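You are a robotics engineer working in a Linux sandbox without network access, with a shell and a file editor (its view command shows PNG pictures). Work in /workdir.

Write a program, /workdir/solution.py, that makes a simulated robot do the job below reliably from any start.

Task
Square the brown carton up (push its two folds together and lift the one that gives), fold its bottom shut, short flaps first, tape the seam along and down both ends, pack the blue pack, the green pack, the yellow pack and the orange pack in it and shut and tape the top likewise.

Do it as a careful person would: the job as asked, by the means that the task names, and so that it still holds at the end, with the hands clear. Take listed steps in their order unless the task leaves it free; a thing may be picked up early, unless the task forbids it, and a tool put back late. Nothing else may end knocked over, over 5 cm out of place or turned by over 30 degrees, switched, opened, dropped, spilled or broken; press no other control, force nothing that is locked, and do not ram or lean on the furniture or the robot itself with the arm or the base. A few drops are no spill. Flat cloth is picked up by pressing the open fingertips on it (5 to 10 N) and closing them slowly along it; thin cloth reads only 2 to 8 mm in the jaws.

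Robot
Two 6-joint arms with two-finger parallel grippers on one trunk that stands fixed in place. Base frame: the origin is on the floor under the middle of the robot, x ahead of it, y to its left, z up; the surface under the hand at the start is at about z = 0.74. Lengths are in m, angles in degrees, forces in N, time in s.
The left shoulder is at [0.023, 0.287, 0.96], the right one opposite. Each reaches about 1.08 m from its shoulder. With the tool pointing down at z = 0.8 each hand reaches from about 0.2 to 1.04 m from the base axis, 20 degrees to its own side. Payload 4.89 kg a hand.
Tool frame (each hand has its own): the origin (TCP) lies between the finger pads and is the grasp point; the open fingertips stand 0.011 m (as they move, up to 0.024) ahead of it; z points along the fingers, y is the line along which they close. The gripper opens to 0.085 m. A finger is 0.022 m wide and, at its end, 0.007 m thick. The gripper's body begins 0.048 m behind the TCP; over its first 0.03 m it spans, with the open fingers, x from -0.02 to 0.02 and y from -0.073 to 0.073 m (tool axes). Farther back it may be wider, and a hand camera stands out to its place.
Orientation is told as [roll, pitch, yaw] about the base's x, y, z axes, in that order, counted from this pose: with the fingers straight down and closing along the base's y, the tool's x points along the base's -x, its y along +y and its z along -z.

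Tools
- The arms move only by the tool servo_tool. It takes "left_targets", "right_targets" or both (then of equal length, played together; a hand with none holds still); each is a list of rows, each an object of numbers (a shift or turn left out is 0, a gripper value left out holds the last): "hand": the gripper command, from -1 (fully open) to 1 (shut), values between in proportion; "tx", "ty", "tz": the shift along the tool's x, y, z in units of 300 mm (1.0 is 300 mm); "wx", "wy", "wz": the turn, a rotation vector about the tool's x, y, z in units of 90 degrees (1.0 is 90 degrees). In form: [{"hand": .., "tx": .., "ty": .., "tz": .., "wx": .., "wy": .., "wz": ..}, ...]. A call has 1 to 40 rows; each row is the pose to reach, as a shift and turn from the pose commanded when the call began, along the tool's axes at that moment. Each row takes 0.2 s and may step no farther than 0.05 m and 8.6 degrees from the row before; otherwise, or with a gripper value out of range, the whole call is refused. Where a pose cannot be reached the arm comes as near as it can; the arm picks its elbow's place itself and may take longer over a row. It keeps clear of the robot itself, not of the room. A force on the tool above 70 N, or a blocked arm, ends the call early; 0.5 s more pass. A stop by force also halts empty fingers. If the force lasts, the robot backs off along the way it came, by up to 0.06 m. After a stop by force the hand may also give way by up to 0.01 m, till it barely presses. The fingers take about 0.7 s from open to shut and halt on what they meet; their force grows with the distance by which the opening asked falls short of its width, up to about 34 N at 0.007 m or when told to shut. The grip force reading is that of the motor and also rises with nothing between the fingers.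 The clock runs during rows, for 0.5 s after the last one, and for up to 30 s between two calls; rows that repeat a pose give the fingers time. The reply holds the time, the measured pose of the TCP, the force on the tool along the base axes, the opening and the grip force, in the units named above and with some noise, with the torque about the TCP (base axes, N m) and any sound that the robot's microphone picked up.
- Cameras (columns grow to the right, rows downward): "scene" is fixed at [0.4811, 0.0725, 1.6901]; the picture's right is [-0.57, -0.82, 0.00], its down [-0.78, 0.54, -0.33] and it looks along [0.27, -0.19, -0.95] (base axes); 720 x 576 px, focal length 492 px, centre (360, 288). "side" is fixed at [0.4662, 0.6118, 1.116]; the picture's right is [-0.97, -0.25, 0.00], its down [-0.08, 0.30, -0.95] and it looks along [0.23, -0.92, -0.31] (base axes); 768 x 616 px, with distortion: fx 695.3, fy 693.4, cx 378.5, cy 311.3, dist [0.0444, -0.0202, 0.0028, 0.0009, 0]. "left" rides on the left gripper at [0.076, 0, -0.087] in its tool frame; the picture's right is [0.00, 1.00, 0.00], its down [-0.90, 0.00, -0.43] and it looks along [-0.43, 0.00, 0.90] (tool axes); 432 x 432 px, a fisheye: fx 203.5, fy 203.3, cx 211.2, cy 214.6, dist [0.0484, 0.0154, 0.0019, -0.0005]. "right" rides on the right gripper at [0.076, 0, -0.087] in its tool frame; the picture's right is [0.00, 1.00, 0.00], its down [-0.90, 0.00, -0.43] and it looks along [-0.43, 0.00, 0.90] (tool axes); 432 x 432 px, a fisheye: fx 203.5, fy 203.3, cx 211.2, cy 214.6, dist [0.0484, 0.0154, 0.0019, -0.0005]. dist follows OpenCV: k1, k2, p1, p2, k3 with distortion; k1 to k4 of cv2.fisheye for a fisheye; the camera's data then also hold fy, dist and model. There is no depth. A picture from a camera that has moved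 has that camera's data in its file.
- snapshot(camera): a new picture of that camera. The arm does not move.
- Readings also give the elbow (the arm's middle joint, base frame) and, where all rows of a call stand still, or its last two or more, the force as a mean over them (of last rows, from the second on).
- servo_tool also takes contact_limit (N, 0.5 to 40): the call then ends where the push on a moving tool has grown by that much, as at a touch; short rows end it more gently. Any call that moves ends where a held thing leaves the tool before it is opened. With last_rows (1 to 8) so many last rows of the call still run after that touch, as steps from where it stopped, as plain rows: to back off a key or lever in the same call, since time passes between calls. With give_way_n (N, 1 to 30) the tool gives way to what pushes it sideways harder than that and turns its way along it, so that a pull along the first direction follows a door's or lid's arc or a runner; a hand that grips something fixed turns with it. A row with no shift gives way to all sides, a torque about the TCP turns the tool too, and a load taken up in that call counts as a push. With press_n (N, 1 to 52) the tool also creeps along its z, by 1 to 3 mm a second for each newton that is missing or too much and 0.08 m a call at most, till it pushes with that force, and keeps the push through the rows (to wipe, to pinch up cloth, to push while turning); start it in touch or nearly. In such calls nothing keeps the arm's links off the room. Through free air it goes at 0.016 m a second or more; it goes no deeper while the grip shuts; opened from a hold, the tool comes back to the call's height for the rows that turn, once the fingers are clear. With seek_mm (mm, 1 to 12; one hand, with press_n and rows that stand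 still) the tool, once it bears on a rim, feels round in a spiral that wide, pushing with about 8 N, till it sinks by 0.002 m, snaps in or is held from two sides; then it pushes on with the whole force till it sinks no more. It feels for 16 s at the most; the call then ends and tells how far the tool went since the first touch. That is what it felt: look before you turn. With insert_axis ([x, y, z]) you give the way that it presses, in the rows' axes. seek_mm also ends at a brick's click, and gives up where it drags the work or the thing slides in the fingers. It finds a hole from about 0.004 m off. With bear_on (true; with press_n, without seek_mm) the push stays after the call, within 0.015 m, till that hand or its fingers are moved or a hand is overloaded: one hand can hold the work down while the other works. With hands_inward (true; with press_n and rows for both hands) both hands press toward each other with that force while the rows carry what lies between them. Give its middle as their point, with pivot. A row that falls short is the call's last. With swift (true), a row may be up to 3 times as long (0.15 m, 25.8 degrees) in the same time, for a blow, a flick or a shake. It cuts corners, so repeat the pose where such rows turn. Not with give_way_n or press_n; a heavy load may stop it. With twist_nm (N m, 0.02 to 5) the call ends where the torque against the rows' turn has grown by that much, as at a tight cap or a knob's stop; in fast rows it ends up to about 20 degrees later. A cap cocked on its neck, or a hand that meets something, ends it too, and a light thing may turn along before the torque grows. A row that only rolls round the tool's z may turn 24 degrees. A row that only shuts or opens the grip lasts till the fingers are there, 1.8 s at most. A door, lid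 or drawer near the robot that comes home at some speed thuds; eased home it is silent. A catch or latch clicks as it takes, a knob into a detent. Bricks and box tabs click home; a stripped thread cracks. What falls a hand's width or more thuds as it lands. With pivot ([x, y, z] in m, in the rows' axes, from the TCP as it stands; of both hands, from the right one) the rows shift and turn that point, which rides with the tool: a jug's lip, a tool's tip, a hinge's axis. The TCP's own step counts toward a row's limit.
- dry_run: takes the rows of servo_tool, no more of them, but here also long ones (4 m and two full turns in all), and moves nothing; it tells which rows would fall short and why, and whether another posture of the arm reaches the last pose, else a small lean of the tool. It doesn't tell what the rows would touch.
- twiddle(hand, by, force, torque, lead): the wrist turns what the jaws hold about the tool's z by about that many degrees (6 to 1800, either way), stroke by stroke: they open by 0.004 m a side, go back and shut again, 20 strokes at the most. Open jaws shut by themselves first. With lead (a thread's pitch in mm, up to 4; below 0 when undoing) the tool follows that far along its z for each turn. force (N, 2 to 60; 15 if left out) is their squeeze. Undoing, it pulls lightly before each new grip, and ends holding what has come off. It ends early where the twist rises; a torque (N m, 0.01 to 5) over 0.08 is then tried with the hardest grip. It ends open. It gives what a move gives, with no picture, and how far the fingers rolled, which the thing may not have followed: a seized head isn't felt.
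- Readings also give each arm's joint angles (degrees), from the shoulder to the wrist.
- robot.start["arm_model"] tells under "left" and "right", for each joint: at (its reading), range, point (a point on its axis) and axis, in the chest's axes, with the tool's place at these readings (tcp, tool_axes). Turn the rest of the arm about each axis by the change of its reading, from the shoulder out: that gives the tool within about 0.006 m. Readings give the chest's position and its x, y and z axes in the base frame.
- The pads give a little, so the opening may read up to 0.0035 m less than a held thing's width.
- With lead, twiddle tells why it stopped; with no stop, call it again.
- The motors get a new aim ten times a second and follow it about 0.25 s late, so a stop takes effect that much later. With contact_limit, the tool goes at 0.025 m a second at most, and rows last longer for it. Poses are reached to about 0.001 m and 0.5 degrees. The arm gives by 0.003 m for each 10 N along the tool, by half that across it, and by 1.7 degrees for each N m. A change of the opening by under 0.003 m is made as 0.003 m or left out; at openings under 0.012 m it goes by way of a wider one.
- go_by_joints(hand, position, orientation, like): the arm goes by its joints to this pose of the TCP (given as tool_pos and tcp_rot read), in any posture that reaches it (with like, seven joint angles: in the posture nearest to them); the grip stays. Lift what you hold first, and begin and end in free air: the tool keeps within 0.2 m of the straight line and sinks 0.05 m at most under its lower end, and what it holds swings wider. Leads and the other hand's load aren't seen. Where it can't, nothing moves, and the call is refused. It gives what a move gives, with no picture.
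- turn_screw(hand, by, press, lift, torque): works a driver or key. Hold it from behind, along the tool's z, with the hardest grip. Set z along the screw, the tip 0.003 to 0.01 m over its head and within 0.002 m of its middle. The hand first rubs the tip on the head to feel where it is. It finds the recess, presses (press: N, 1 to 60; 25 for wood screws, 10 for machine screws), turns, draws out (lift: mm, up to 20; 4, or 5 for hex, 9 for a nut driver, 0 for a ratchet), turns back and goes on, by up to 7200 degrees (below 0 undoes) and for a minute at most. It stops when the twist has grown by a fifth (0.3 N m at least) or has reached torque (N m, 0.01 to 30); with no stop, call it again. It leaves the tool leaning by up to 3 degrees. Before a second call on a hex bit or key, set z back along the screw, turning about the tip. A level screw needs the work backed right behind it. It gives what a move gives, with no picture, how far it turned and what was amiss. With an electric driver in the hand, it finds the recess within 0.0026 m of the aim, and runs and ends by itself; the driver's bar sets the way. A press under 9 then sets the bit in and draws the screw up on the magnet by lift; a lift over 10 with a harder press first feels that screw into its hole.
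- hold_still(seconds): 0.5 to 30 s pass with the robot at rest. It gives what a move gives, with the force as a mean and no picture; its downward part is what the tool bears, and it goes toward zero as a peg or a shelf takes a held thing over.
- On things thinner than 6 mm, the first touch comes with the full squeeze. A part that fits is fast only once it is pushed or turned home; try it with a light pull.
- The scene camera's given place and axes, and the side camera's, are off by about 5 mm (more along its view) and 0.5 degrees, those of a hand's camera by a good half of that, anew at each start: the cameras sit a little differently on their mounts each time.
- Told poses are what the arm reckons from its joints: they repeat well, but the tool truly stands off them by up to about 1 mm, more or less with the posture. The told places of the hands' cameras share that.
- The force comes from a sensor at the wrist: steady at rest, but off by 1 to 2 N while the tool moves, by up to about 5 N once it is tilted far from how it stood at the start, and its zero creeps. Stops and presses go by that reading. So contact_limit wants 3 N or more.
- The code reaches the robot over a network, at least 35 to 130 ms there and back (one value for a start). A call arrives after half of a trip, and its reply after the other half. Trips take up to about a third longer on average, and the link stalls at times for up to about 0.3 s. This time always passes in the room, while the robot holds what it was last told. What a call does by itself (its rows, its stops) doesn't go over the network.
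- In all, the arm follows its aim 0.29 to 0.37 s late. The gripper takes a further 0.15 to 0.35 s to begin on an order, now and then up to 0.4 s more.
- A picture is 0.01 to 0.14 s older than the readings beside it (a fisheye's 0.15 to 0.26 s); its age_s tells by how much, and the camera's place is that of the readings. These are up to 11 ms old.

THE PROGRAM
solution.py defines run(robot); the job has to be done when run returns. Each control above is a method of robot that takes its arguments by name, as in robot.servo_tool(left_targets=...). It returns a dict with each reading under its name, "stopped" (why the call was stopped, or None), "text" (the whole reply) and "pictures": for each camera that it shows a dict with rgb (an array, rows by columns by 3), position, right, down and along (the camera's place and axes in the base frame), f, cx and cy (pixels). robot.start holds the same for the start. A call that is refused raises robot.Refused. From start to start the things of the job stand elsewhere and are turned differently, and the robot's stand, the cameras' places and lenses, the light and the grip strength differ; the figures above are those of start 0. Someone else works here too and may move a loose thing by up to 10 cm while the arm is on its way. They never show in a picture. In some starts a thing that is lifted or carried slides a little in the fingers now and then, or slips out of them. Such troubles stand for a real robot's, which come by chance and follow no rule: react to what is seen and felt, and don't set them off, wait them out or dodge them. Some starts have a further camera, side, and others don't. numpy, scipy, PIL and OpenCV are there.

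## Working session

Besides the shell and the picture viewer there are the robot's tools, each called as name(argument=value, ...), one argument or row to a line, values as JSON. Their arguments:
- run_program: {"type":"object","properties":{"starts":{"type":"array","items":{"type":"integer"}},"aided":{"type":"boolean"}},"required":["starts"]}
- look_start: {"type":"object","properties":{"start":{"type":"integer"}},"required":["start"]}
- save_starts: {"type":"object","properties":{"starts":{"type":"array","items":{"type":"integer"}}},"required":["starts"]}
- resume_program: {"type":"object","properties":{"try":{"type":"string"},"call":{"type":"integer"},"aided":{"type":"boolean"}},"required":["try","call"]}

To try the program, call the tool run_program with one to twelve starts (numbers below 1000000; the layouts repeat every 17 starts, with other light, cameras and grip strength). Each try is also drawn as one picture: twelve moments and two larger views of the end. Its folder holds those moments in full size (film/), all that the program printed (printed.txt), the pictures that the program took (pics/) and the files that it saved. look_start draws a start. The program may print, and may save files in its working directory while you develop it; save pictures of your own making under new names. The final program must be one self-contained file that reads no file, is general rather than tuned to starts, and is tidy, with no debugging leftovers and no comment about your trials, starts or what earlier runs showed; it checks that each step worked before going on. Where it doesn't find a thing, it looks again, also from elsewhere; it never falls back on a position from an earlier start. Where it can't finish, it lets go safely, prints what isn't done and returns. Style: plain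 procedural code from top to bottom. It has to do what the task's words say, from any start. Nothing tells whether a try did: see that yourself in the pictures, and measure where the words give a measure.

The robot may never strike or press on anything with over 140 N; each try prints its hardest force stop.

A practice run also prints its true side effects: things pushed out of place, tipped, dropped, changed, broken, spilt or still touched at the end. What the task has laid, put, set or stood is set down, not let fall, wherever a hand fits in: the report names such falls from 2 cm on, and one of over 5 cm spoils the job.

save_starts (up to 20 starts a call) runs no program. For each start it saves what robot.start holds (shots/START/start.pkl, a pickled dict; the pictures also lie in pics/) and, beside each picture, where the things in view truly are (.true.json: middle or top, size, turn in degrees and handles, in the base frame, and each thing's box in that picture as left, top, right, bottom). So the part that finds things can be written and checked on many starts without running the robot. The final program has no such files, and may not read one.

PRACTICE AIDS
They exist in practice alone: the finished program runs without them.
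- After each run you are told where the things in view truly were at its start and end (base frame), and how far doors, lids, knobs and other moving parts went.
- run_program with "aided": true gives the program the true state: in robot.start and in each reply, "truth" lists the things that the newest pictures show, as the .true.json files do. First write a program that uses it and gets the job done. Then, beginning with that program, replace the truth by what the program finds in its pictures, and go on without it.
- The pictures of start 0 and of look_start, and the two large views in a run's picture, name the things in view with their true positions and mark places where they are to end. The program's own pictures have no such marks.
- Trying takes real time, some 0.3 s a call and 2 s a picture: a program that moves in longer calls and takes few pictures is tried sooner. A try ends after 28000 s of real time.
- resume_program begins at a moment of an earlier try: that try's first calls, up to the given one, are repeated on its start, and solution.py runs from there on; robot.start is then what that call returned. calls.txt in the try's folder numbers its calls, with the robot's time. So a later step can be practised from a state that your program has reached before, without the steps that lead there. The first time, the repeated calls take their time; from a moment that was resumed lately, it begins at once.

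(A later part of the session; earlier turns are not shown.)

```bash
cd /workdir && cat src/2_look.py src/3_see.py
```

```text
# ---------------------------------------------------------------- cameras

def sample(picture, image, points):
    """The values of an image of this picture's size where the points appear; NaN outside it."""
    axes = np.transpose([picture["right"], picture["down"], picture["along"]])
    x, y, z = ((np.reshape(points, (-1, 3)) - picture["position"]) @ axes).T
    off = np.hypot(x, y) + 1e-9
    if picture.get("model") == "fisheye":
        angle = np.arctan2(off, z)
        scale = angle * np.polyval([*picture["dist"][::-1], 1], angle ** 2) / off
    else:
        scale = 1 / np.maximum(z, 1e-3)
    pixels = [picture["cy"] + picture.get("fy", picture["f"]) * y * scale, picture["cx"] + picture["f"] * x * scale]
    return ndimage.map_coordinates(image, pixels, order=1, cval=np.nan).reshape(np.shape(points)[:-1])


def rays(picture, pixels):
    """The directions in which the camera sees these pixels (column, row)."""
    lens = np.array([[picture["f"], 0, picture["cx"]], [0, picture.get("fy", picture["f"]), picture["cy"]], [0, 0, 1]])
    pixels = np.reshape(pixels, (-1, 1, 2)).astype(float)
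    if picture.get("model") == "fisheye":
        flat = cv2.fisheye.undistortPoints(pixels, lens, np.array(picture["dist"], float))
    else:
        flat = cv2.undistortPoints(pixels, lens, None)
    return flat[:, 0] @ np.array([picture["right"], picture["down"]]) + picture["along"]


def at_height(picture, pixels, height):
    """The points at this height over the bench that appear at these pixels."""
    directions, eye = rays(picture, pixels), np.asarray(picture["position"])
    return eye + directions * (BENCH + height - eye[2]) / np.minimum(directions[:, 2:], -1e-3)


def grid(*ranges):
    return np.stack(np.meshgrid(*ranges, indexing="ij"), axis=-1)


def with_tints(picture, camera):
    """Adds each pixel's light, whiteness, warmth and nearest tint. A camera's first picture must show the bench."""
    logs = np.log(cv2.GaussianBlur(picture["rgb"].astype(np.float32), (0, 0), 0.6) + 4)
    tint, light = logs[..., :2] - logs[..., 1:], logs.max(axis=2)
    if camera not in link["board"]:
        points = grid(np.arange(0.62, 0.95, 0.01), np.arange(-0.52, 0.0, 0.01), [BENCH]).reshape(-1, 3)
        seen = np.column_stack([sample(picture, cv2.blur(layer, (5, 5)), points) for layer in (*cv2.split(tint), light)])
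        lit = seen[seen[:, 2] > np.nanpercentile(seen[:, 2], 80) - 0.5, :2]
        warmest = lit[np.argsort(lit.sum(axis=1))][int(0.7 * len(lit)):int(0.9 * len(lit))]
        link["board"][camera] = np.median(warmest, axis=0)
    tint -= link["board"][camera]
    nearest = np.argmin([np.linalg.norm(tint - np.float32(known), axis=2) for _, *known in TINTS], axis=0)
    dark = light < np.log(20)
    return {**picture, "light": light, "white": logs.min(axis=2), "warmth": np.where(dark, -0.3, tint.sum(axis=2)),
            "tint": np.where(dark, 0, nearest)}


def coloured(picture, *names):
    return np.float32([name in names for name, *_ in TINTS])[picture["tint"]]


def snapshot(camera):
    return with_tints(link["robot"].snapshot(camera=camera)["pictures"][camera], camera)


def look_at(hand, point, distance, aside=0.0):
    """A picture of a point by the hand's camera, from as nearly above it as the arm reaches."""
    outward = turn(UP, aside) @ unit((point - shoulder(hand)) * [1, 1, 0])
    for lean in range(0, 70, 10):
        target = tool_with(HAND_CAMERA + distance * np.array([-0.1, 0, 1]), point,
                           tool_axes(blend(-UP, outward, lean), -outward))
        if reaches(hand, target):
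            break
    shift, angle = gap_between(link["aim"][hand], target)
    if shift > 0.03 or angle > 12:
        travel(**{hand: target})
    return snapshot(hand)


def search(what, hand, point, distance, find):
    """Looks at the point, then from elsewhere, till find gives a frame; then looks again from above that."""
    for offset in ((0, 0, 0), (0, 0.12, 0.05), None, (0, -0.12, 0.05), (-0.12, 0, 0.05), (0.06, 0, 0.08)):
        if offset is None:
            park(hand)
        frame = find(snapshot("scene") if offset is None else look_at(hand, point + offset, distance))
        if frame is not None and (offset != (0, 0, 0) or np.linalg.norm((frame[:3, 3] - point)[:2]) > 0.05):
            closer = find(look_at(hand, frame[:3, 3], distance))
            frame = frame if closer is None else closer
        if frame is not None:
            return frame
    raise Trouble(f"the {what} is not to be seen")


# ---------------------------------------------------------------- outlines

def outline_scores(picture, layers, block, places, width, rate):
    """For each place (x, y, heading) of a block, the mean rating of the layers' steps across its outline.

    A block is a matrix whose columns lead from its middle to three of its faces, and the height of that middle.
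    """
    eye = np.asarray(picture["position"])
    spans = Rotation.from_rotvec(np.radians(places[:, 2:]) * UP).as_matrix() @ block[0]
    centres = np.column_stack([places[:, :2], np.full(len(places), BENCH + block[1])])
    eye_in_block = np.linalg.solve(spans, (eye - centres)[..., None])[..., 0]
    which, edge = np.nonzero((eye_in_block[:, None] * BLOCK_EDGES > 1).sum(axis=2) == 1)
    outward, halves = (np.einsum("nij,nj->ni", spans[which], part[edge]) for part in (BLOCK_EDGES, BLOCK_EDGES == 0))
    sight = centres[which] + outward - eye
    normals = np.cross(halves, sight / np.linalg.norm(sight, axis=1, keepdims=True))
    lengths = np.linalg.norm(normals, axis=1) + 1e-9
    normals *= (np.sign((normals * outward).sum(axis=1)) * width / lengths)[:, None]
    points = (eye + sight)[:, None] + halves[:, None] * np.linspace(-0.9, 0.9, 9 if len(places) > 3000 else 36)[:, None]
    steps = np.array([sample(picture, layer, points - normals[:, None]) - sample(picture, layer, points + normals[:, None])
                      for layer in layers])
    ratings = rate(np.nan_to_num(steps))
    return np.bincount(which, ratings * lengths, len(places)) / (np.bincount(which, lengths, len(places)) + 1e-9)


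def mean_step(steps):
    return np.clip(steps, -1, 1).mean(axis=(0, 2))


def sharpness(steps):
    """Rates a step of either sign that runs along each third of an edge."""
    thirds = steps.reshape(*steps.shape[:2], 3, -1).mean(axis=3)
    return np.log1p(np.linalg.norm(thirds, axis=0) / 0.05).mean(axis=1)


def fit_block(picture, layers, block, guess, reach, swing, widths, rate=mean_step):
    """Searches round the guess, coarse to fine, for the level pose in which a block's outline fits; with its score."""
    steps = np.array([1, 1, np.degrees(1 / np.linalg.norm(block[0][:2].sum(axis=1)))]) * widths[0]
    counts = np.ceil(np.array([reach, reach, swing]) / steps)
    places = [*guess[:2, 3], heading_of(guess)] + grid(*[np.arange(-n, n + 1) for n in counts]).reshape(-1, 3) * steps
    pixel = np.linalg.norm([*guess[:2, 3], BENCH + block[1] + block[0][2, 2]] - np.asarray(picture["position"])) / picture["f"]
    for width in np.maximum(widths, 1.2 * pixel):
        blurred = [cv2.GaussianBlur(layer.astype(np.float32), (0, 0), 0.4 * width / pixel) for layer in layers]
        scores = outline_scores(picture, blurred, block, places, width, rate)
        scores -= 0.04 * np.linalg.norm(places[:, :2] - guess[:2, 3], axis=1) / reach
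        best = places[np.argsort(-scores)[:20]]
        steps /= 2
        places = (best[:, None] + grid(*[(-1, 0, 1)] * 3).reshape(-1, 3) * steps).reshape(-1, 3)
        places = np.unique(places.round(6), axis=0)
    return scores.max(), level_pose(*best[0], block[1])


def patches(mask, least):
    """The convex outlines (pixels) of the mask's patches with at least this many pixels."""
    mask = cv2.morphologyEx(mask.astype(np.uint8), cv2.MORPH_CLOSE, np.ones((3, 3), np.uint8))
    hulls = [cv2.convexHull(line) for line in cv2.findContours(mask, cv2.RETR_EXTERNAL, cv2.CHAIN_APPROX_NONE)[0]]
    return [hull for hull in hulls if cv2.contourArea(hull) >= least]


def centre_and_area(picture, hull, height):
    moments = cv2.moments(at_height(picture, hull, height)[:, None, :2].astype(np.float32) * 1000)
    area = max(moments["m00"], 1e-9)
    return np.array([moments["m10"] / area / 1000, moments["m01"] / area / 1000, BENCH + height]), area / 1e6


# ---------------------------------------------------------------- finding the carton

def find_edge(picture):
    """The x of the bench's front edge, where the wood begins; or None."""
    xs = np.arange(0.35, 0.85, 0.002)
    warmth = sample(picture, picture["warmth"], grid(xs, np.arange(-0.8, 0.1, 0.01), [BENCH]))
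    rises = ((warmth[6:] > -0.28) & (warmth[:-6] <= -0.28)).mean(axis=(1, 2))
    return xs[3:-3][rises > 0.8 * rises.max()].max() - 0.004 if rises.max() > 0.2 else None


def carton_block(state):
    """The block that the carton fills in this state; of an open carton, only the rim."""
    length, width, tall = HALF_LENGTH, HALF_WIDTH + BOARD / 2, HALF_HEIGHT + FLAP
    if state in ("standing", "upright"):
        return np.diag([length - 0.001, width, 0.0001]), CENTRE_HEIGHT[state] + tall
    half = {"flat": (FLAT_LENGTH / 2 - 0.001, tall, FLAT_THICKNESS / 2), "tube": (length, tall, width),
            "bottom up": (length, width, tall - FLAP / 2), "on its side": (length, tall - FLAP / 2, width),
            "closed": (length, width, HALF_HEIGHT + BOARD)}[state]
    spans = np.diag(half)
    spans[0, 2] = TUBE_SLANT * (state == "tube")
    return spans, half[2]


def find_carton(picture, state, guess, reach, swing):
    """The score and the frame of the carton: its board is a little warmer than the wood, and its inside is dark."""
    block, middle = carton_block(state), pose([0, -FLAP / 2 * (state == "on its side"), 0], np.eye(3))
    if state in ("standing", "upright"):
        layer = -picture["light"] / 0.4
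    else:
        layer = np.clip((picture["warmth"] + 0.09) / 0.07, 0, 1)
    score, rough = fit_block(picture, [layer], block, guess @ middle, reach, swing, [0.014, 0.012, 0.012, 0.012])
    frame = fit_block(picture, [3 * picture["warmth"], picture["light"]], block, rough, 0.006, 1.5,
                      [0.003] * 3, sharpness)[1]
    frame[2, 3] = BENCH + CENTRE_HEIGHT[state]
    return score, frame @ np.linalg.inv(middle)


def slots_shown(picture, flat):
    """How much shows of the two dark slots between the flat carton's upper flaps."""
    vs = np.linspace(HALF_HEIGHT + 0.01, HALF_HEIGHT + FLAP - 0.01, 10)
    points = grid(SLOT + np.linspace(-0.016, 0.016, 33), np.r_[-vs, vs], [FLAT_THICKNESS])
    light = sample(picture, picture["light"], place(flat, points))
    return np.mean(np.median(light, axis=0) - light[6:-6].min(axis=0) > 0.2)


def tape_shown(picture, box, start, end):
    """How much of the line between two points of the carton is taped."""
    points = np.linspace(start, end, 20)[:, None] + np.outer([-0.05, 0.05, -0.01, 0.01], [0, 1, 0])
    warmth = sample(picture, picture["warmth"], place(box, points))
    return np.mean(warmth[:, 2:].min(axis=1) - warmth[:, :2].max(axis=1) > 0.2)


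def see_carton(*states, reach=0.11, swing=30):
    """The carton's frame. Notes in which of the states it is; the first is the one expected."""
    def find(picture):
        fits = []
        for state in states:
            score, frame = find_carton(picture, state, world["carton"], reach, swing)
            if score < 0.35 or (state == "flat" and slots_shown(picture, frame) < 0.6):
                continue
            if state == "bottom up":
                score += 0.5 * tape_shown(picture, frame, *SEAM) - 0.25
            fits.append((score + 0.05 * (state == states[0]) + 0.2 * (state == "flat"), state, frame))
        if not fits:
            return None
        _, world["state"], world["carton"] = max(fits, key=lambda fit: fit[0])
        return world["carton"]

    middle = np.array([*world["carton"][:2, 3], BENCH + max(CENTRE_HEIGHT[state] for state in states)])
    return search("carton", "right", middle, 0.38, find)


def check_tape(box):
    """Looks from each end for the tape down that end and along the seam."""
    for hand, end in (("right", SEAM[1]), ("left", SEAM[0])):
        picture = look_at(hand, place(box, [2.4 * end[0], 0, 0]), 0.3, aside=50)
        corner = np.array([np.sign(end[0]) * (HALF_LENGTH + BOARD / 2), 0, HALF_HEIGHT])
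        shown = tape_shown(picture, box, end * [0, 0, 1], end), tape_shown(picture, box, corner - UP * 0.008, corner - UP * 0.03)
        park(hand)
        if min(shown) < 0.7:
            raise Trouble("the tape is not along the seam and down both ends")


# ---------------------------------------------------------------- finding the tape gun

def find_gun(picture):
    """The gun's frame from its red hub, ringed by tape, and its red handle; or None."""
    hulls = patches(coloured(picture, "red"), 60)
    arm = HANDLE_END + [HANDLE_SIZE[0] / 2, 0, 0] - HUB
    for hull in hulls:
        hub, area = centre_and_area(picture, hull, 2 * GUN_HEIGHT)
        ring = hub + np.array([toward(angle) for angle in range(0, 360, 10)]) * (HUB_RADIUS + ROLL_RADIUS) / 2
        taped = np.mean(sample(picture, coloured(picture, "tape", "orange"), ring) > 0.5)
        if not 0.7 < area / (np.pi * HUB_RADIUS ** 2) < 1.25 or taped < 0.6:
            continue
        for other in hulls:
            handle, area = centre_and_area(picture, other, GUN_HEIGHT + 0.005)
            offset = (handle - hub)[:2]
            if abs(np.linalg.norm(offset) - np.linalg.norm(arm)) < 0.015 and 0.8 < area / HANDLE_SIZE[:2].prod() < 2.2:
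                heading = np.degrees(np.arctan2(offset[1], offset[0]) - np.arctan2(arm[1], arm[0]))
                return level_pose(*hub[:2], heading, GUN_HEIGHT) @ pose(-HUB, np.eye(3))
    return None


def see_gun():
    world["gun"] = search("tape gun", "right", world["gun"][:3, 3], 0.3, find_gun)
    return world["gun"]


def gun_hold():
    """The pose of the tool in the gun's frame, as the handle is taken."""
    return tool_with([0, 0, 0.004], GUN_GRIP, tool_axes(blend(-UP, toward(0), GUN_LEAN), toward(180)))


def see_handle():
    """How the end of the held handle, close before the camera, is off its place: x, y, z (mm) and tilt."""
    picture, mount = snapshot("right"), gun_hold()[:3, :3]
    along = blend(mount[:, 2], -mount[:, 0], CAMERA_TILT)
    picture.update(right=mount[:, 1], down=np.cross(along, mount[:, 1]), along=along)
    hulls = patches(coloured(picture, "red"), 3000)
    if not hulls:
        raise Trouble("the tape gun's handle is not in the hand")
    outline = cv2.polylines(np.zeros(picture["light"].shape, np.uint8), [max(hulls, key=cv2.contourArea)], True, 1)
    pixels = np.argwhere(outline[2:-2, 2:-2])[::5, ::-1] + 2
    sights = place(gun_hold(), HAND_CAMERA) + rays(picture, pixels)[:, None] * np.arange(0.01, 0.09, 0.0005)[:, None]

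    def misses(off):
        handle = pose(HANDLE_END + off[:3] / 1000, turn([0, 1, 0], off[3]))
        beyond = abs(place(np.linalg.inv(handle), sights) - HANDLE_SIZE * [0.5, 0, 0]) - HANDLE_SIZE / 2 + HANDLE_ROUNDING
        gaps = np.linalg.norm(np.maximum(beyond, 0), axis=2) + np.minimum(beyond.max(axis=2), 0) - HANDLE_ROUNDING
        return gaps.min(axis=1) * 1000

    return optimize.least_squares(misses, np.zeros(4), loss="soft_l1", f_scale=0.2).x


def see_gun_hold():
    """The pose of the tool in the held gun's frame, after whatever the gun has slid or tilted in the fingers."""
    along, _, across, tilt = see_handle() - world["handle as taken"] * [0, 1, 1, 1]
    if abs(across) < 1.5 and abs(tilt) < 4:
        across, tilt = 0.0, 0.0
    moved = tool_with(HANDLE_END, HANDLE_END + np.array([along, 0, across]) / 1000, turn([0, 1, 0], tilt))
    return np.linalg.inv(moved) @ gun_hold()


# ---------------------------------------------------------------- finding the packs

def in_work_area(point):
    """Whether a point is on the free front part of the bench, which is narrower behind the tape gun."""
    return 0 < point[0] - world["edge"] < (0.48 if point[1] > world["gun"][1, 3] + 0.2 else 0.3)


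def in_carton(point):
    return clearance(world["carton"], np.array([HALF_LENGTH, HALF_WIDTH, 1]), [*point, 0]) == 0


def pile_at(point):
    """The height over the bench at which a pack comes to rest here."""
    if world["state"] != "upright" or not in_carton(point):
        return 0.0
    return max([2 * BOARD] + [frame[2, 3] + size[2] / 2 - BENCH for frame, size in world["packed"].values()
                              if clearance(frame, np.array([size[0] / 2, size[1] / 2, 1]), [*point, 0.025]) < 0])


def filled(picture, hull):
    return cv2.fillConvexPoly(np.zeros(picture["light"].shape, np.float32), hull, 1)


def labels(picture, name):
    """The outlines of the white patches that have more of this pack's colour round them than of any other's."""
    grey = cv2.morphologyEx(coloured(picture, "grey").astype(np.uint8), cv2.MORPH_OPEN, np.ones((3, 3), np.uint8))
    count, parts, stats, _ = cv2.connectedComponentsWithStats(grey, connectivity=4)
    colours = {other: coloured(picture, other) for other in PACKS}
    for part in [part for part in range(1, count) if stats[part, cv2.CC_STAT_AREA] > 60]:
        white = picture["white"] * (parts == part)
        hull = cv2.convexHull(np.argwhere(white > white.max() - 0.25)[:, ::-1])
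        inside = filled(picture, hull)
        ring = cv2.dilate(inside, np.ones((9, 9), np.uint8)) > inside
        counts = {other: colour[ring].sum() for other, colour in colours.items()}
        if counts[name] == max(counts.values()) > 0.06 * ring.sum() and grey[inside > 0].mean() > 0.85:
            yield hull


def find_pack(picture, name):
    """The score, the frame and the size of a pack as it lies: by its label if that is up, else by its colour."""
    length, width, height = PACKS[name]
    colour = coloured(picture, name)
    shapes = [(hull, PACKS[name], [LABEL * length, LABEL * width, 0.0001]) for hull in labels(picture, name)]
    for hull in patches(colour, 60):
        if colour[filled(picture, hull) > 0].mean() > 0.8:
            shapes += [(hull, size, size) for size in (PACKS[name], (length, height, width), (width, height, length))]
    fits = [(0.0, None, None)]
    for hull, size, shown in shapes:
        floor = pile_at(centre_and_area(picture, hull, size[2])[0])
        block = np.diag(shown) / 2, floor + size[2] - shown[2] / 2
        centre, area = centre_and_area(picture, hull, block[1])
        from_above = unit(picture["position"] - centre)[2] > 0.6
        if from_above and in_work_area(centre) and 0.6 < area / (shown[0] * shown[1]) < 3.5:
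            score, frame = fit_block(picture, [filled(picture, hull)], block, level_pose(*centre[:2], 0), 0.01, 90,
                                     [0.005] + [0.004] * 4)
            frame[2, 3] = BENCH + floor + size[2] / 2
            fits.append((score, frame, size))
    return max(fits, key=lambda fit: fit[0])


def note_packs(picture, wanted):
    """Notes the packs that the picture shows well and that are not packed yet. Returns the wanted one's frame."""
    found = None
    for name in [name for name in PACKS if name not in world["packed"]]:
        score, frame, size = find_pack(picture, name)
        if score > (0.7 if name == wanted else 0.8):
            world["packs"][name] = frame, size
            found = frame if name == wanted else found
    return found


def see_pack(name):
    """The frame and the size of a pack, on the bench or in the carton."""
    point = world["packs"][name][0][:3, 3] if name in world["packs"] else np.array([world["edge"] + 0.17, 0.06, BENCH])
    hand = "left" if point[1] > -0.15 else "right"
    search(f"{name} pack", hand, point, 0.36, lambda picture: note_packs(picture, name))
    park(hand)
    return world["packs"][name]


def survey():
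    """Finds the bench's edge, the flat carton, the tape gun and the packs."""
    for y in (-0.33, -0.45, -0.2):
        edge = find_edge(look_at("right", np.array([0.74, y, BENCH]), 0.42))
        if edge is not None:
            break
    else:
        raise Trouble("the bench's edge is not to be seen")
    world.update(edge=edge, carton=level_pose(edge + 0.17, -0.27, -90))
    flat = see_carton("flat", reach=0.2, swing=60)
    world["gun"] = level_pose(edge + 0.2, flat[1, 3] - 0.3, 0, GUN_HEIGHT)
    see_gun()
    park("right")
    for name in PACKS:
        if name not in world["packs"]:
            see_pack(name)
```

```bash
cd /workdir && cat src/4_carton.py src/6_packs.py src/7_run.py
```

```text
# ---------------------------------------------------------------- room on the bench

def pack_balls(but=None):
    return [[*frame[:3, 3], np.hypot(*size[:2]) / 2] for name, (frame, size) in world["packs"].items() if name != but]


def gun_balls():
    parts = [(HUB, ROLL_RADIUS), (ROLLER, 0.02), (HANDLE_END, 0.015), (GUN_GRIP + [-0.03, 0, 0], 0.02)]
    return [[*place(world["gun"], point), radius] for point, radius in parts]


def lying_depth():
    """The x of a lying carton: at the bench's front, so that wrists below the bench's top have room."""
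    return max(world["edge"] + 0.065, 0.6)


def opening_place(flat):
    """Where to slide the flat carton to have room for a hand at each fold; None if it lies well enough."""
    balls = pack_balls() + gun_balls()
    half = np.array([FLAT_LENGTH / 2, HALF_HEIGHT + FLAP, 0.1])
    x = lying_depth()

    def merit(goal):
        way = min(clearance(between(flat, goal, share), half, balls) for share in (0.2, 0.4, 0.6, 0.8, 1.0))
        folds = clearance(goal, np.array([FLAT_LENGTH / 2 + 0.035, 0.04, 0.1]), balls)
        return (min(way, 0.015) + min(folds, 0.03) - 0.4 * abs(goal[0, 3] - x) - 0.03 * abs(goal[1, 3] + 0.17)
                - 0.0004 * abs(heading_of(goal) + 90))

    best = max((level_pose(x, y, heading) for y in np.arange(-0.5, 0.0, 0.01) for heading in (-100, -90, -80)),
               key=merit)
    return None if merit(flat) > merit(best) - 0.009 else best


def standing_place(state, heading):
    """Where the carton is set down: as near the robot's middle as the packs leave room for it and the hands."""
    x = lying_depth() if state in ("tube", "on its side") else max(world["edge"] + 0.115, 0.71)
    half = np.array([0.175, 0.125, 0.2] if state == "on its side" else [0.115, 0.085, 0.2])
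    room = 0.045 if state == "upright" else 0.015
    wanted = -0.1 if world["packs"] else world["carton"][1, 3]

    def merit(goal):
        return (min(clearance(goal, half, pack_balls()), room) + min(clearance(goal, half, gun_balls()), 0.05)
                - 0.1 * abs(goal[1, 3] - wanted) - 2 * max(0, -0.31 - goal[1, 3]) * (state != "on its side"))

    return max((level_pose(x, y, heading, CENTRE_HEIGHT[state]) for y in np.arange(-0.45, 0.0, 0.005)), key=merit)


# ---------------------------------------------------------------- squaring the carton up

def slide_flat(flat, goal):
    """Slides and turns the flat carton on the bench, under a fingertip of each hand."""
    spots = {"left": [-0.13, -0.015, FLAT_THICKNESS], "right": [0.09, -0.015, FLAT_THICKNESS]}
    leans = {"left": toward(-35) * 0.7, "right": toward(10) * 0.4}

    def fingers_on(frame, above):
        return {hand: touching(place(frame, spots[hand]) + UP * above, UP,
                               tool_axes(leans[hand] - UP, -leans[hand]), SHUT) for hand in HANDS}

    grip(left=SHUT, right=SHUT)
    come_down(0.92, **fingers_on(flat, 0.012))
    tare(*HANDS)
    move(step=0.004, **fingers_on(flat, 0.0))
    depths = {hand: bear(hand, 8) for hand in HANDS}
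    # The fingertips creep on the board, so they go a little farther than the carton has to.
    way = [fingers_on(between(flat, goal, share), 0.0) for share in np.linspace(0, 1.1, 9)[1:]]
    move(step=0.01, **{hand: [shifted(step[hand], -UP * depths[hand]) for step in way] for hand in HANDS})
    rise(0.92, *HANDS)


def push_folds(flat):
    """Pushes the two folds together, lifts the right one, and bends it past square against its spring."""
    u, v = flat[:3, 0], flat[:3, 1]
    hinge, wall, opening = np.array([0.03, 0.003]), 0.149, 0.05

    def drift(angle):
        return u * 0.06 * np.clip((angle - 50) / 35, 0, 1)

    def left(beyond, angle=0.0, height=0.001):
        axes = tool_axes(blend(blend(-UP, v, 20), u, np.clip((angle - 50) * 0.6, 0, 20)), -u)
        height += FINGER_WIDTH / 2 * abs(axes[2, 0]) + FINGER_THICKNESS * abs(axes[2, 1])
        return touching(place(flat, [-FLAT_LENGTH / 2 - beyond, 0, height]) + drift(angle), -u, axes, SHUT)

    def right(along, height, angle=0.0):
        axes = tool_axes(blend(-UP, u, np.clip((angle - 10) * 0.55, 0, 45)), u)
        pad = [-FINGER_WIDTH / 2, 0, fingertips(opening) - 0.008]
        return tool_with(pad, place(flat, [along, 0, height]) + drift(angle), axes)

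    def on_arc(angle, press):
        fold = hinge + wall * toward(angle)[:2]
        share = np.clip((angle - 70) / 15, 0, 1)
        outward = unit(unit(fold + [FLAT_LENGTH / 2, -hinge[1]]) * (1 - share) + np.array([0.2, 1]) * share)
        return right(*(fold - outward * press), angle)

    grip(left=SHUT, right=opening)
    come_down(0.92, left=left(0.012, height=0.03), right=right(FLAT_LENGTH / 2 + 0.012, 0.04))
    tare(*HANDS)
    move(step=0.008, left=left(0.012), right=right(FLAT_LENGTH / 2 + 0.012, 0.009))
    if max(push_on(hand, UP) for hand in HANDS) > 12:
        raise Trouble("a finger has come down on the carton")
    move(step=0.003, left=left(-0.005), right=right(FLAT_LENGTH / 2 - 0.014, 0.009))
    if push_on("right", u) < 8:
        raise Trouble("the folds are not between the fingers")
    angles = (10, 20, 35, 50, 60, 70, 80, 86)
    move(step=0.01, left=[left(-0.003, angle) for angle in angles],
         right=[on_arc(angle, 0.011 if angle < 30 else 0.004 if angle < 60 else 0) for angle in angles])
    move(left=[shifted(link["aim"]["left"], UP * up - u * back) for up, back in ((0.05, 0.04), (0.22, 0.22))])
    move(step=0.01, right=[on_arc(angle, 0.003) for angle in (100, 115, 130, 140)])
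    move(step=0.01, right=[on_arc(angle, -0.003) for angle in (130, 115, 100, 90)])
    move(step=0.02, right=shifted(link["aim"]["right"], UP * 0.03))
    rise(1.02, "right")
    return shifted(flat, drift(90) - u * 0.07 + UP * CENTRE_HEIGHT["tube"])


def square_up():
    for _ in range(3):
        flat = see_carton("flat", "tube")
        if world["state"] == "tube":
            return
        goal = opening_place(flat)
        if goal is None:
            break
        slide_flat(flat, goal)
        world["carton"] = goal
    else:
        flat = see_carton("flat")
    world["carton"] = push_folds(flat)
    see_carton("tube", "flat")
    if world["state"] != "tube":
        raise Trouble("the carton has fallen flat again")


# ---------------------------------------------------------------- turning the carton over

def squeezing(box, pitch, beyond):
    """Both hands at the carton's end walls, pitched about the seam; at pitch 0 they point down."""
    poses = {}
    for hand, side in zip(HANDS, (-1, 1)):
        outward = side * box[:3, 0]
        axes = tool_axes(blend(blend(-UP, -box[:3, 1], pitch), -outward, 30), outward)
        wall = box[:3, 3] + outward * (HALF_LENGTH + BOARD / 2 + beyond)
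        poses[hand] = tool_with([-FINGER_WIDTH / 2, 0, fingertips(0.06)], wall, axes)
    return poses


def carrying(box, goal, pitch, roll):
    """The paths of the two hands that carry the squeezed carton to the goal, rolling it away from the robot."""
    start = squeezing(box, pitch, -0.004)
    low, high = box[2, 3] - BENCH, goal[2, 3] - BENCH
    paths = {hand: [] for hand in HANDS}
    for share in np.linspace(0, 1, 13):
        frame = between(box, goal, share)
        frame[2, 3] = BENCH + 0.012 + blend(low, high, roll * share)
        motion = frame @ pose([0, 0, 0], turn([1, 0, 0], -roll * share)) @ np.linalg.inv(box)
        for hand in HANDS:
            paths[hand].append(motion @ start[hand])
    return paths


def pitch_for(box, goal, roll):
    """A pitch of the hands with which both arms can carry the carton to the goal, or None."""
    for pitch in (-70, -62, -78, -85) if roll else (-35, -25, -45, -15, -55):
        first, last = squeezing(box, pitch, 0.025), squeezing(goal, pitch + roll, 0.025)
        paths = carrying(box, goal, pitch, roll)
        if all(reaches(hand, first[hand], *paths[hand][::3], last[hand]) for hand in HANDS):
            return pitch
    return None


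def carry(box, goal, roll):
    """Squeezes the end walls, which also squares the carton, and moves it to the goal."""
    pitch = pitch_for(box, goal, roll)
    if pitch is None:
        raise Trouble("the carton is out of reach")
    grip(left=0.06, right=0.06)
    travel(**{hand: raised(hand, target, box[2, 3] + 0.19) for hand, target in squeezing(box, pitch, 0.045).items()})
    move(step=0.025, **squeezing(box, pitch, 0.022))
    tare(*HANDS)
    move(step=0.005, **squeezing(box, pitch, -0.004))
    if push_on("right", box[:3, 0]) - push_on("left", box[:3, 0]) < 8:
        raise Trouble("the carton is not between the hands")
    move(step=0.02, **carrying(box, goal, pitch, roll))
    move(step=0.005, **{hand: [squeezing(goal, pitch + roll, beyond)[hand] for beyond in (-0.004, 0.022)]
                        for hand in HANDS})
    move(**{hand: raised(hand, target, goal[2, 3] + 0.19)
            for hand, target in squeezing(goal, pitch + roll, 0.04).items()})
    world["carton"] = goal


def roll_over(before, after):
    """Rolls the carton a quarter turn about its seam."""
    box = see_carton(before, after)
    if world["state"] == after:
        return
    if abs(heading_of(box) + 90) > 18 or box[0, 3] > 0.85:
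        carry(box, standing_place(before, -85), 0)
        box = see_carton(before)
    headings = (-90, -80, -70) if after == "on its side" else (WORK_HEADING, -60, -75, -90)
    goals = [standing_place(after, heading) for heading in headings]
    goal = next((goal for goal in goals if pitch_for(box, goal, 90) is not None), goals[-1])
    carry(box, goal, 90)
    see_carton(after, before)
    if world["state"] != after:
        raise Trouble("the carton has not rolled over")


def set_for_work(state):
    """Brings the carton to the place and heading at which it is folded and taped."""
    for _ in range(3):
        box, goal = see_carton(state), standing_place(state, WORK_HEADING)
        distance, angle = gap_between(box, goal)
        if distance < 0.025 and angle < 7:
            return box
        carry(box, goal, 0)
    raise Trouble("the carton does not stay in its place")


# ---------------------------------------------------------------- folding

def on_flap(hinge, inward, angle, out, axes, opening, finger=0):
    """The tool pose that has a fingertip on the outer face of a flap, this far out from its hinge."""
    normal = blend(-inward, UP, angle)
    return touching(hinge + out * blend(UP, inward, angle) + normal * BOARD / 2, normal, axes, opening, finger)


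def fold_short_flaps(box):
    """Folds both short flaps at once; the open right hand is left holding the two down."""
    along, across = box[:3, 0], box[:3, 1]
    upright = tool_axes(-UP, -across)

    def far(angle):
        hinge = place(box, [HALF_LENGTH, -0.03, SHORT_HINGE])
        return on_flap(hinge, -along, angle, 0.06, upright, OPEN, np.sign(upright[:, 1] @ along))

    def near(angle):
        hinge, out = place(box, [-HALF_LENGTH, -0.03, SHORT_HINGE]), np.interp(angle, [10, 80], [0.058, 0.028])
        return on_flap(hinge, along, angle, out, tool_axes(along * 0.8 - UP, -along), SHUT)

    grip(left=SHUT, right=OPEN)
    come_down(box[2, 3] + 0.19, left=near(-20), right=far(-20))
    tare(*HANDS)
    move(step=0.008, left=[near(angle) for angle in (0, 15, 30, 50, 70, 90, 97)],
         right=[far(angle) for angle in (0, 15, 30, 42, 52, 62, 75, 85, 96)])
    if not 1.5 < push_on("right", UP) < 30:
        raise Trouble("the short flaps are not down")
    move(left=[shifted(near(97), UP * up - along * back) for up, back in ((0.03, 0.03), (0.12, 0.05))])


def fold_long_flap(hand, box, side, leans):
    """Folds one long flap with the shut fingers, pushing through the carton's middle, and bears on it."""
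    along, inward = box[:3, 0], -side * box[:3, 1]
    hinge = place(box, [0, side * HALF_WIDTH, HALF_HEIGHT])

    def sweep(lean):
        axes = tool_axes(along * lean + inward * 0.42 - UP, -along if hand == "left" else -inward)
        path = [on_flap(hinge, inward, angle, np.interp(angle, [0, 90], [0.064, 0.053]), axes, SHUT)
                for angle in (-20, 0, 15, 30, 45, 60, 75, 90)]
        return [shifted(path[0], UP * 0.035)] + path

    path = sweep(least_lean(hand, sweep, leans))
    grip(**{hand: SHUT})
    if gap_between(link["aim"][hand], path[0])[0] > 0.3:
        travel(**{hand: raised(hand, path[0], box[2, 3] + 0.19)})
    move(**{hand: path[:2]})
    tare(hand)
    if move(step=0.008, touch=25, **{hand: path[2:]}):
        raise Trouble("a long flap jams")
    bear(hand, 13)


def fold_flaps(box):
    """Folds the short flaps, then the long ones; the left hand is left holding both long ones down."""
    along, across = box[:3, 0], box[:3, 1]
    holding = not world["short flaps in"]
    if holding:
        fold_short_flaps(box)
    fold_long_flap("left", box, 1, (0.6, 0.8, 1.0, 1.2, 1.4))
    world["short flaps in"] = True
    if holding:
        box = shifted(box, -across * 0.006)
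        move(step=0.02, right=[shifted(link["aim"]["right"], by) for by in (UP * 0.02, UP * 0.1 - across * 0.02)])
    fold_long_flap("right", box, -1, (-0.15,))

    opening, axes = 0.05, tool_axes(along * 0.7 - UP, -along)

    def astride(angle):
        out = np.interp(angle, [30, 90], [0.06, HALF_WIDTH - (opening + FINGER_THICKNESS) / 2])
        hinge = place(box, [-0.085, HALF_WIDTH, HALF_HEIGHT])
        return on_flap(hinge, -across, angle, out, axes, opening, np.sign(axes[:, 1] @ across))

    move(step=0.015, left=[shifted(link["aim"]["left"], UP * up + across * out)
                           for up, out in ((0.02, 0.005), (0.045, 0.03))])
    grip(left=opening)
    move(left=astride(20))
    tare("left")
    move(step=0.008, left=[astride(angle) for angle in (45, 60, 75, 90)])
    bear("left", 10)
    rise(box[2, 3] + 0.19, "right")
    bear("left", 18)
    tips = place(tool_pose("left"), [0, 0, fingertips(opening)])
    if abs(tips[2] - box[2, 3] - HALF_HEIGHT - 0.008) > 0.012:
        raise Trouble("the long flaps are not flat")
    world["carton"] = box


# ---------------------------------------------------------------- packing

def pack_hold(size, side, lean):
    """The pose of the tool in a pack's frame: across its width, the camera to one end and the wrist leaning there."""
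    camera_side = side * toward(0)
    return pose([0, 0, 0.028 - size[2] / 2], tool_axes(blend(-UP, -camera_side, lean), camera_side))


def hand_clearance(name, grasp):
    """The smallest gap between a hand at this pose and the carton, the other packs and the bench."""
    balls = np.column_stack([place(grasp, HAND_BALLS[:, :3]), HAND_BALLS[:, 3]])
    blocks = [(frame, np.array(size) / 2) for other, (frame, size) in world["packs"].items() if other != name]
    blocks += [(world["carton"], OPEN_CARTON), (level_pose(0, 0, 0), np.array([9, 9, 0]))]
    return min(clearance(block, half, balls) for block, half in blocks)


def place_in_carton(size, side):
    """The frame of a pack on the lower of two piles, turned so that the hand's camera is toward the middle."""
    end = min((-1, 1), key=lambda end: round(pile_at(place(world["carton"], [end * 0.048, 0, 0])), 3))
    point = place(world["carton"], [end * 0.048, 0, 0])
    return level_pose(*point[:2], heading_of(world["carton"]) + 90 + 90 * end * side, pile_at(point) + size[2] / 2)


def workable(hand, name, grasp):
    """Whether the hand can get to this pose on the bench, and away from it, past the carton."""
    hover = shifted(grasp, UP * 0.09)
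    if hand_clearance(name, grasp) < 0.004 or not reaches(hand, grasp, hover):
        return False
    way = np.linspace(hover[:3, 3], raised(hand, hover, 0.99)[:3, 3], 5)
    return clearance(world["carton"], OPEN_CARTON, np.column_stack([way, np.full(5, 0.05)])) > 0


def direct_way(name, frame, size):
    """The hand and the side of a hold with which the pack goes straight into the carton, if any does."""
    ways = []
    for hand, side in [(hand, side) for hand in HANDS for side in (1, -1)]:
        hold = pack_hold(size, side, 12)
        inside = place_in_carton(size, side) @ hold
        if workable(hand, name, frame @ hold) and reaches(hand, inside, shifted(inside, UP * 0.2)):
            ways.append((min(hand_clearance(name, frame @ hold), 0.02), posture(hand, frame @ hold)[2], hand, side))
    return (*max(ways)[2:], 12, None) if ways else None


def relay_way(name, frame, size):
    """A hand, a hold and a free place on the bench from which the pack can go on into the carton."""
    spots = [level_pose(world["edge"] + ahead, y, 0, size[2] / 2)
             for ahead in (0.06, 0.11, 0.16, 0.21) for y in np.arange(-0.45, 0.15, 0.04)]
    spots = [spot for spot in spots
             if clearance(spot, np.zeros(3), pack_balls(but=name) + gun_balls()) > 0.075
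             and clearance(world["carton"], OPEN_CARTON, [*spot[:3, 3], 0]) > 0.08]
    spots.sort(key=lambda spot: gap_between(spot, frame)[0] + 2 * np.linalg.norm(spot[:3, 3] - shoulder("right")))
    for hand, side, lean in [(hand, side, lean) for lean in (12, -10, 25, -25) for hand in HANDS for side in (1, -1)]:
        hold = pack_hold(size, side, lean)
        if not workable(hand, name, frame @ hold):
            continue
        for goal in [spot @ pose([0, 0, 0], turn(UP, heading_of(frame) + swing))
                     for spot in spots for swing in (0, 30, -30, 60, -60, 90, -90)]:
            if workable(hand, name, goal @ hold) and direct_way(name, goal, size):
                return hand, side, lean, goal
    return None


def draw_nearer(name, frame, size):
    """Slides a pack that neither hand can take toward the robot and away from the carton, under a fingertip."""
    hand = "left" if frame[1, 3] > world["carton"][1, 3] else "right"
    outward = unit((frame[:3, 3] - shoulder(hand)) * [1, 1, 0])

    def merit(slide):
        balls = [[*(frame[:3, 3] + slide * share), 0.045] for share in (0.3, 0.6, 1.0)]
        return (min(clearance(world["carton"], OPEN_CARTON, balls), 0.05) - 0.3 * slide @ outward
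                + min(clearance(shifted(frame, slide), np.array(size) / 2, pack_balls(but=name)), 0.02)
                - max(0, world["edge"] + 0.05 - frame[0, 3] - slide[0]))

    slide = max((toward(heading) * 0.1 for heading in range(90, 271, 15)), key=merit)

    def on_top(lean):
        axes = tool_axes(outward * lean - UP, -outward)
        return [touching(place(frame, [0, 0, size[2] / 2 + above]), UP, axes, SHUT) for above in (0.015, 0.0)]

    above, on = on_top(least_lean(hand, on_top, (0.3, 0.5, 0.7, 0.9)))
    grip(**{hand: SHUT})
    come_down(0.99, **{hand: above})
    tare(hand)
    move(step=0.004, **{hand: on})
    bear(hand, 5)
    move(step=0.01, **{hand: shifted(link["aim"][hand], slide)})
    rise(0.99, hand)
    park(hand)
    world["packs"][name] = shifted(frame, slide), size


def holds_pack(hand, size):
    return abs(reading(hand, "finger_gap") - size[1]) < 0.008


def take_pack(name):
    """Picks a pack up. Returns the hand, its hold and, if it cannot go straight in, a place to relay it to."""
    frame, size = world["packs"][name]
    for _ in range(5):
        way = direct_way(name, frame, size) or relay_way(name, frame, size)
        if way is None:
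            draw_nearer(name, frame, size)
            frame, size = see_pack(name)
            continue
        hand, side, lean, relay = way
        hold = pack_hold(size, side, lean)
        grip(**{hand: size[1] + 0.02})
        come_down(1.0, **{hand: shifted(frame @ hold, UP * 0.09)})
        seen = note_packs(snapshot(hand), name)
        if seen is not None and world["packs"][name][1] == size:
            seen = min((seen, seen @ pose([0, 0, 0], turn(UP, 180))), key=lambda one: gap_between(frame, one)[1])
            shift, angle = gap_between(frame, seen)
            if shift < 0.02 and angle < 12:
                frame = seen
                break
        rise(1.0, hand)
        park(hand)
        frame, size = see_pack(name)
    else:
        raise Trouble(f"the {name} pack cannot be reached")
    move(step=0.02, **{hand: shifted(frame @ hold, UP * 0.04)})
    if move(step=0.005, touch=6, **{hand: frame @ hold}):
        raise Trouble(f"the fingers have come down on the {name} pack")
    grip(**{hand: SHUT})
    if not holds_pack(hand, size):
        raise Trouble(f"the {name} pack is not between the fingers")
    world["packs"][name], world["held"] = (frame, size), (name, hand, hold)
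    move(step=0.015, **{hand: shifted(frame @ hold, UP * 0.08)})
    rise(0.99, hand)
    return hand, side, hold, relay


def set_down(name, hand, goal, hold, clear):
    """Lowers the held pack, upright over the last stretch (clear), onto what lies under the goal, and lets go."""
    size = world["packs"][name][1]
    travel(**{hand: raised(hand, goal @ hold, 0.99)})
    if holds_pack(hand, size):
        move(step=0.02, **{hand: [shifted(goal @ hold, UP * above) for above in (clear, 0.03)]})
    if not holds_pack(hand, size):
        raise Trouble(f"the {name} pack has slipped out of the fingers")
    move(step=0.004, touch=3, **{hand: shifted(goal @ hold, -UP * 0.015)})
    grip(**{hand: size[1] + 0.012})
    world["packs"][name], world["held"] = (goal, size), None
    move(step=0.02, **{hand: shifted(goal @ hold, UP * clear)})
    rise(0.99, hand)


def pack_one(name):
    park(*HANDS)
    for _ in range(4):
        if in_carton(see_pack(name)[0][:3, 3]):
            world["packed"][name] = world["packs"].pop(name)
            return
        hand, side, hold, relay = take_pack(name)
        size = world["packs"][name][1]
        goal = place_in_carton(size, side) if relay is None else relay
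        set_down(name, hand, goal, hold, 0.19 if relay is None else 0.09)
        park(hand)
    raise Trouble(f"the {name} pack is not in the carton")


# ---------------------------------------------------------------- the job

def withdraw(hand):
    """Backs a hand away from whatever it touches, and up."""
    here = link["aim"][hand] = tool_pose(hand)
    if here[2, 3] < 1.05:
        move(step=0.015, **{hand: shifted(here, UP * 0.01 - here[:3, 2] * 0.025)})
        move(step=0.02, **{hand: raised(hand, link["aim"][hand], 1.05)})


def let_go():
    """Puts back what a hand still holds, and parks both hands."""
    held, world["held"] = world["held"], None
    withdraw("left")
    if held == "gun" and holds_gun():
        park("left")
        link["aim"]["right"] = tool_pose("right")
        move(step=0.01, right=shifted(link["aim"]["right"], UP * 0.12))
        put_gun_back()
    withdraw("right")
    if held not in (None, "gun"):
        name, hand, hold = held
        if holds_pack(hand, world["packs"][name][1]):
            set_down(name, hand, world["packs"][name][0], hold, 0.09)
    park(*HANDS)


def attempt(title, step, *arguments):
    """Does a step, again if it has not worked; tells whether it is done."""
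    for _ in range(5):
        try:
            step(*arguments)
            return True
        except Trouble as trouble:
            print(f"Trying to {title}: {trouble}.")
        try:
            let_go()
        except Trouble as trouble:
            print(f"Drawing the hands back: {trouble}.")
    return False


def run(robot):
    link.update(robot=robot, reply=robot.start)
    steps = [("draw the hands back", let_go),
             ("find the things on the bench", survey),
             ("square the carton up", square_up),
             ("stand it bottom up", roll_over, "tube", "standing"),
             ("shut and tape its bottom", shut_and_tape, "standing", "bottom up"),
             ("lay it on its side", roll_over, "bottom up", "on its side"),
             ("stand it upright", roll_over, "on its side", "upright"),
             ("set it ready for packing", set_for_work, "upright"),
             *[(f"pack the {name} pack", pack_one, name) for name in PACKS],
             ("shut and tape its top", shut_and_tape, "upright", "closed"),
             ("take the hands clear", let_go)]
    for number, step in enumerate(steps):
        if not attempt(*step):
            print("Not done:", "; ".join(title for title, *_ in steps[number:]) + ".")
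            return
    print("The carton is packed, shut and taped.")
```

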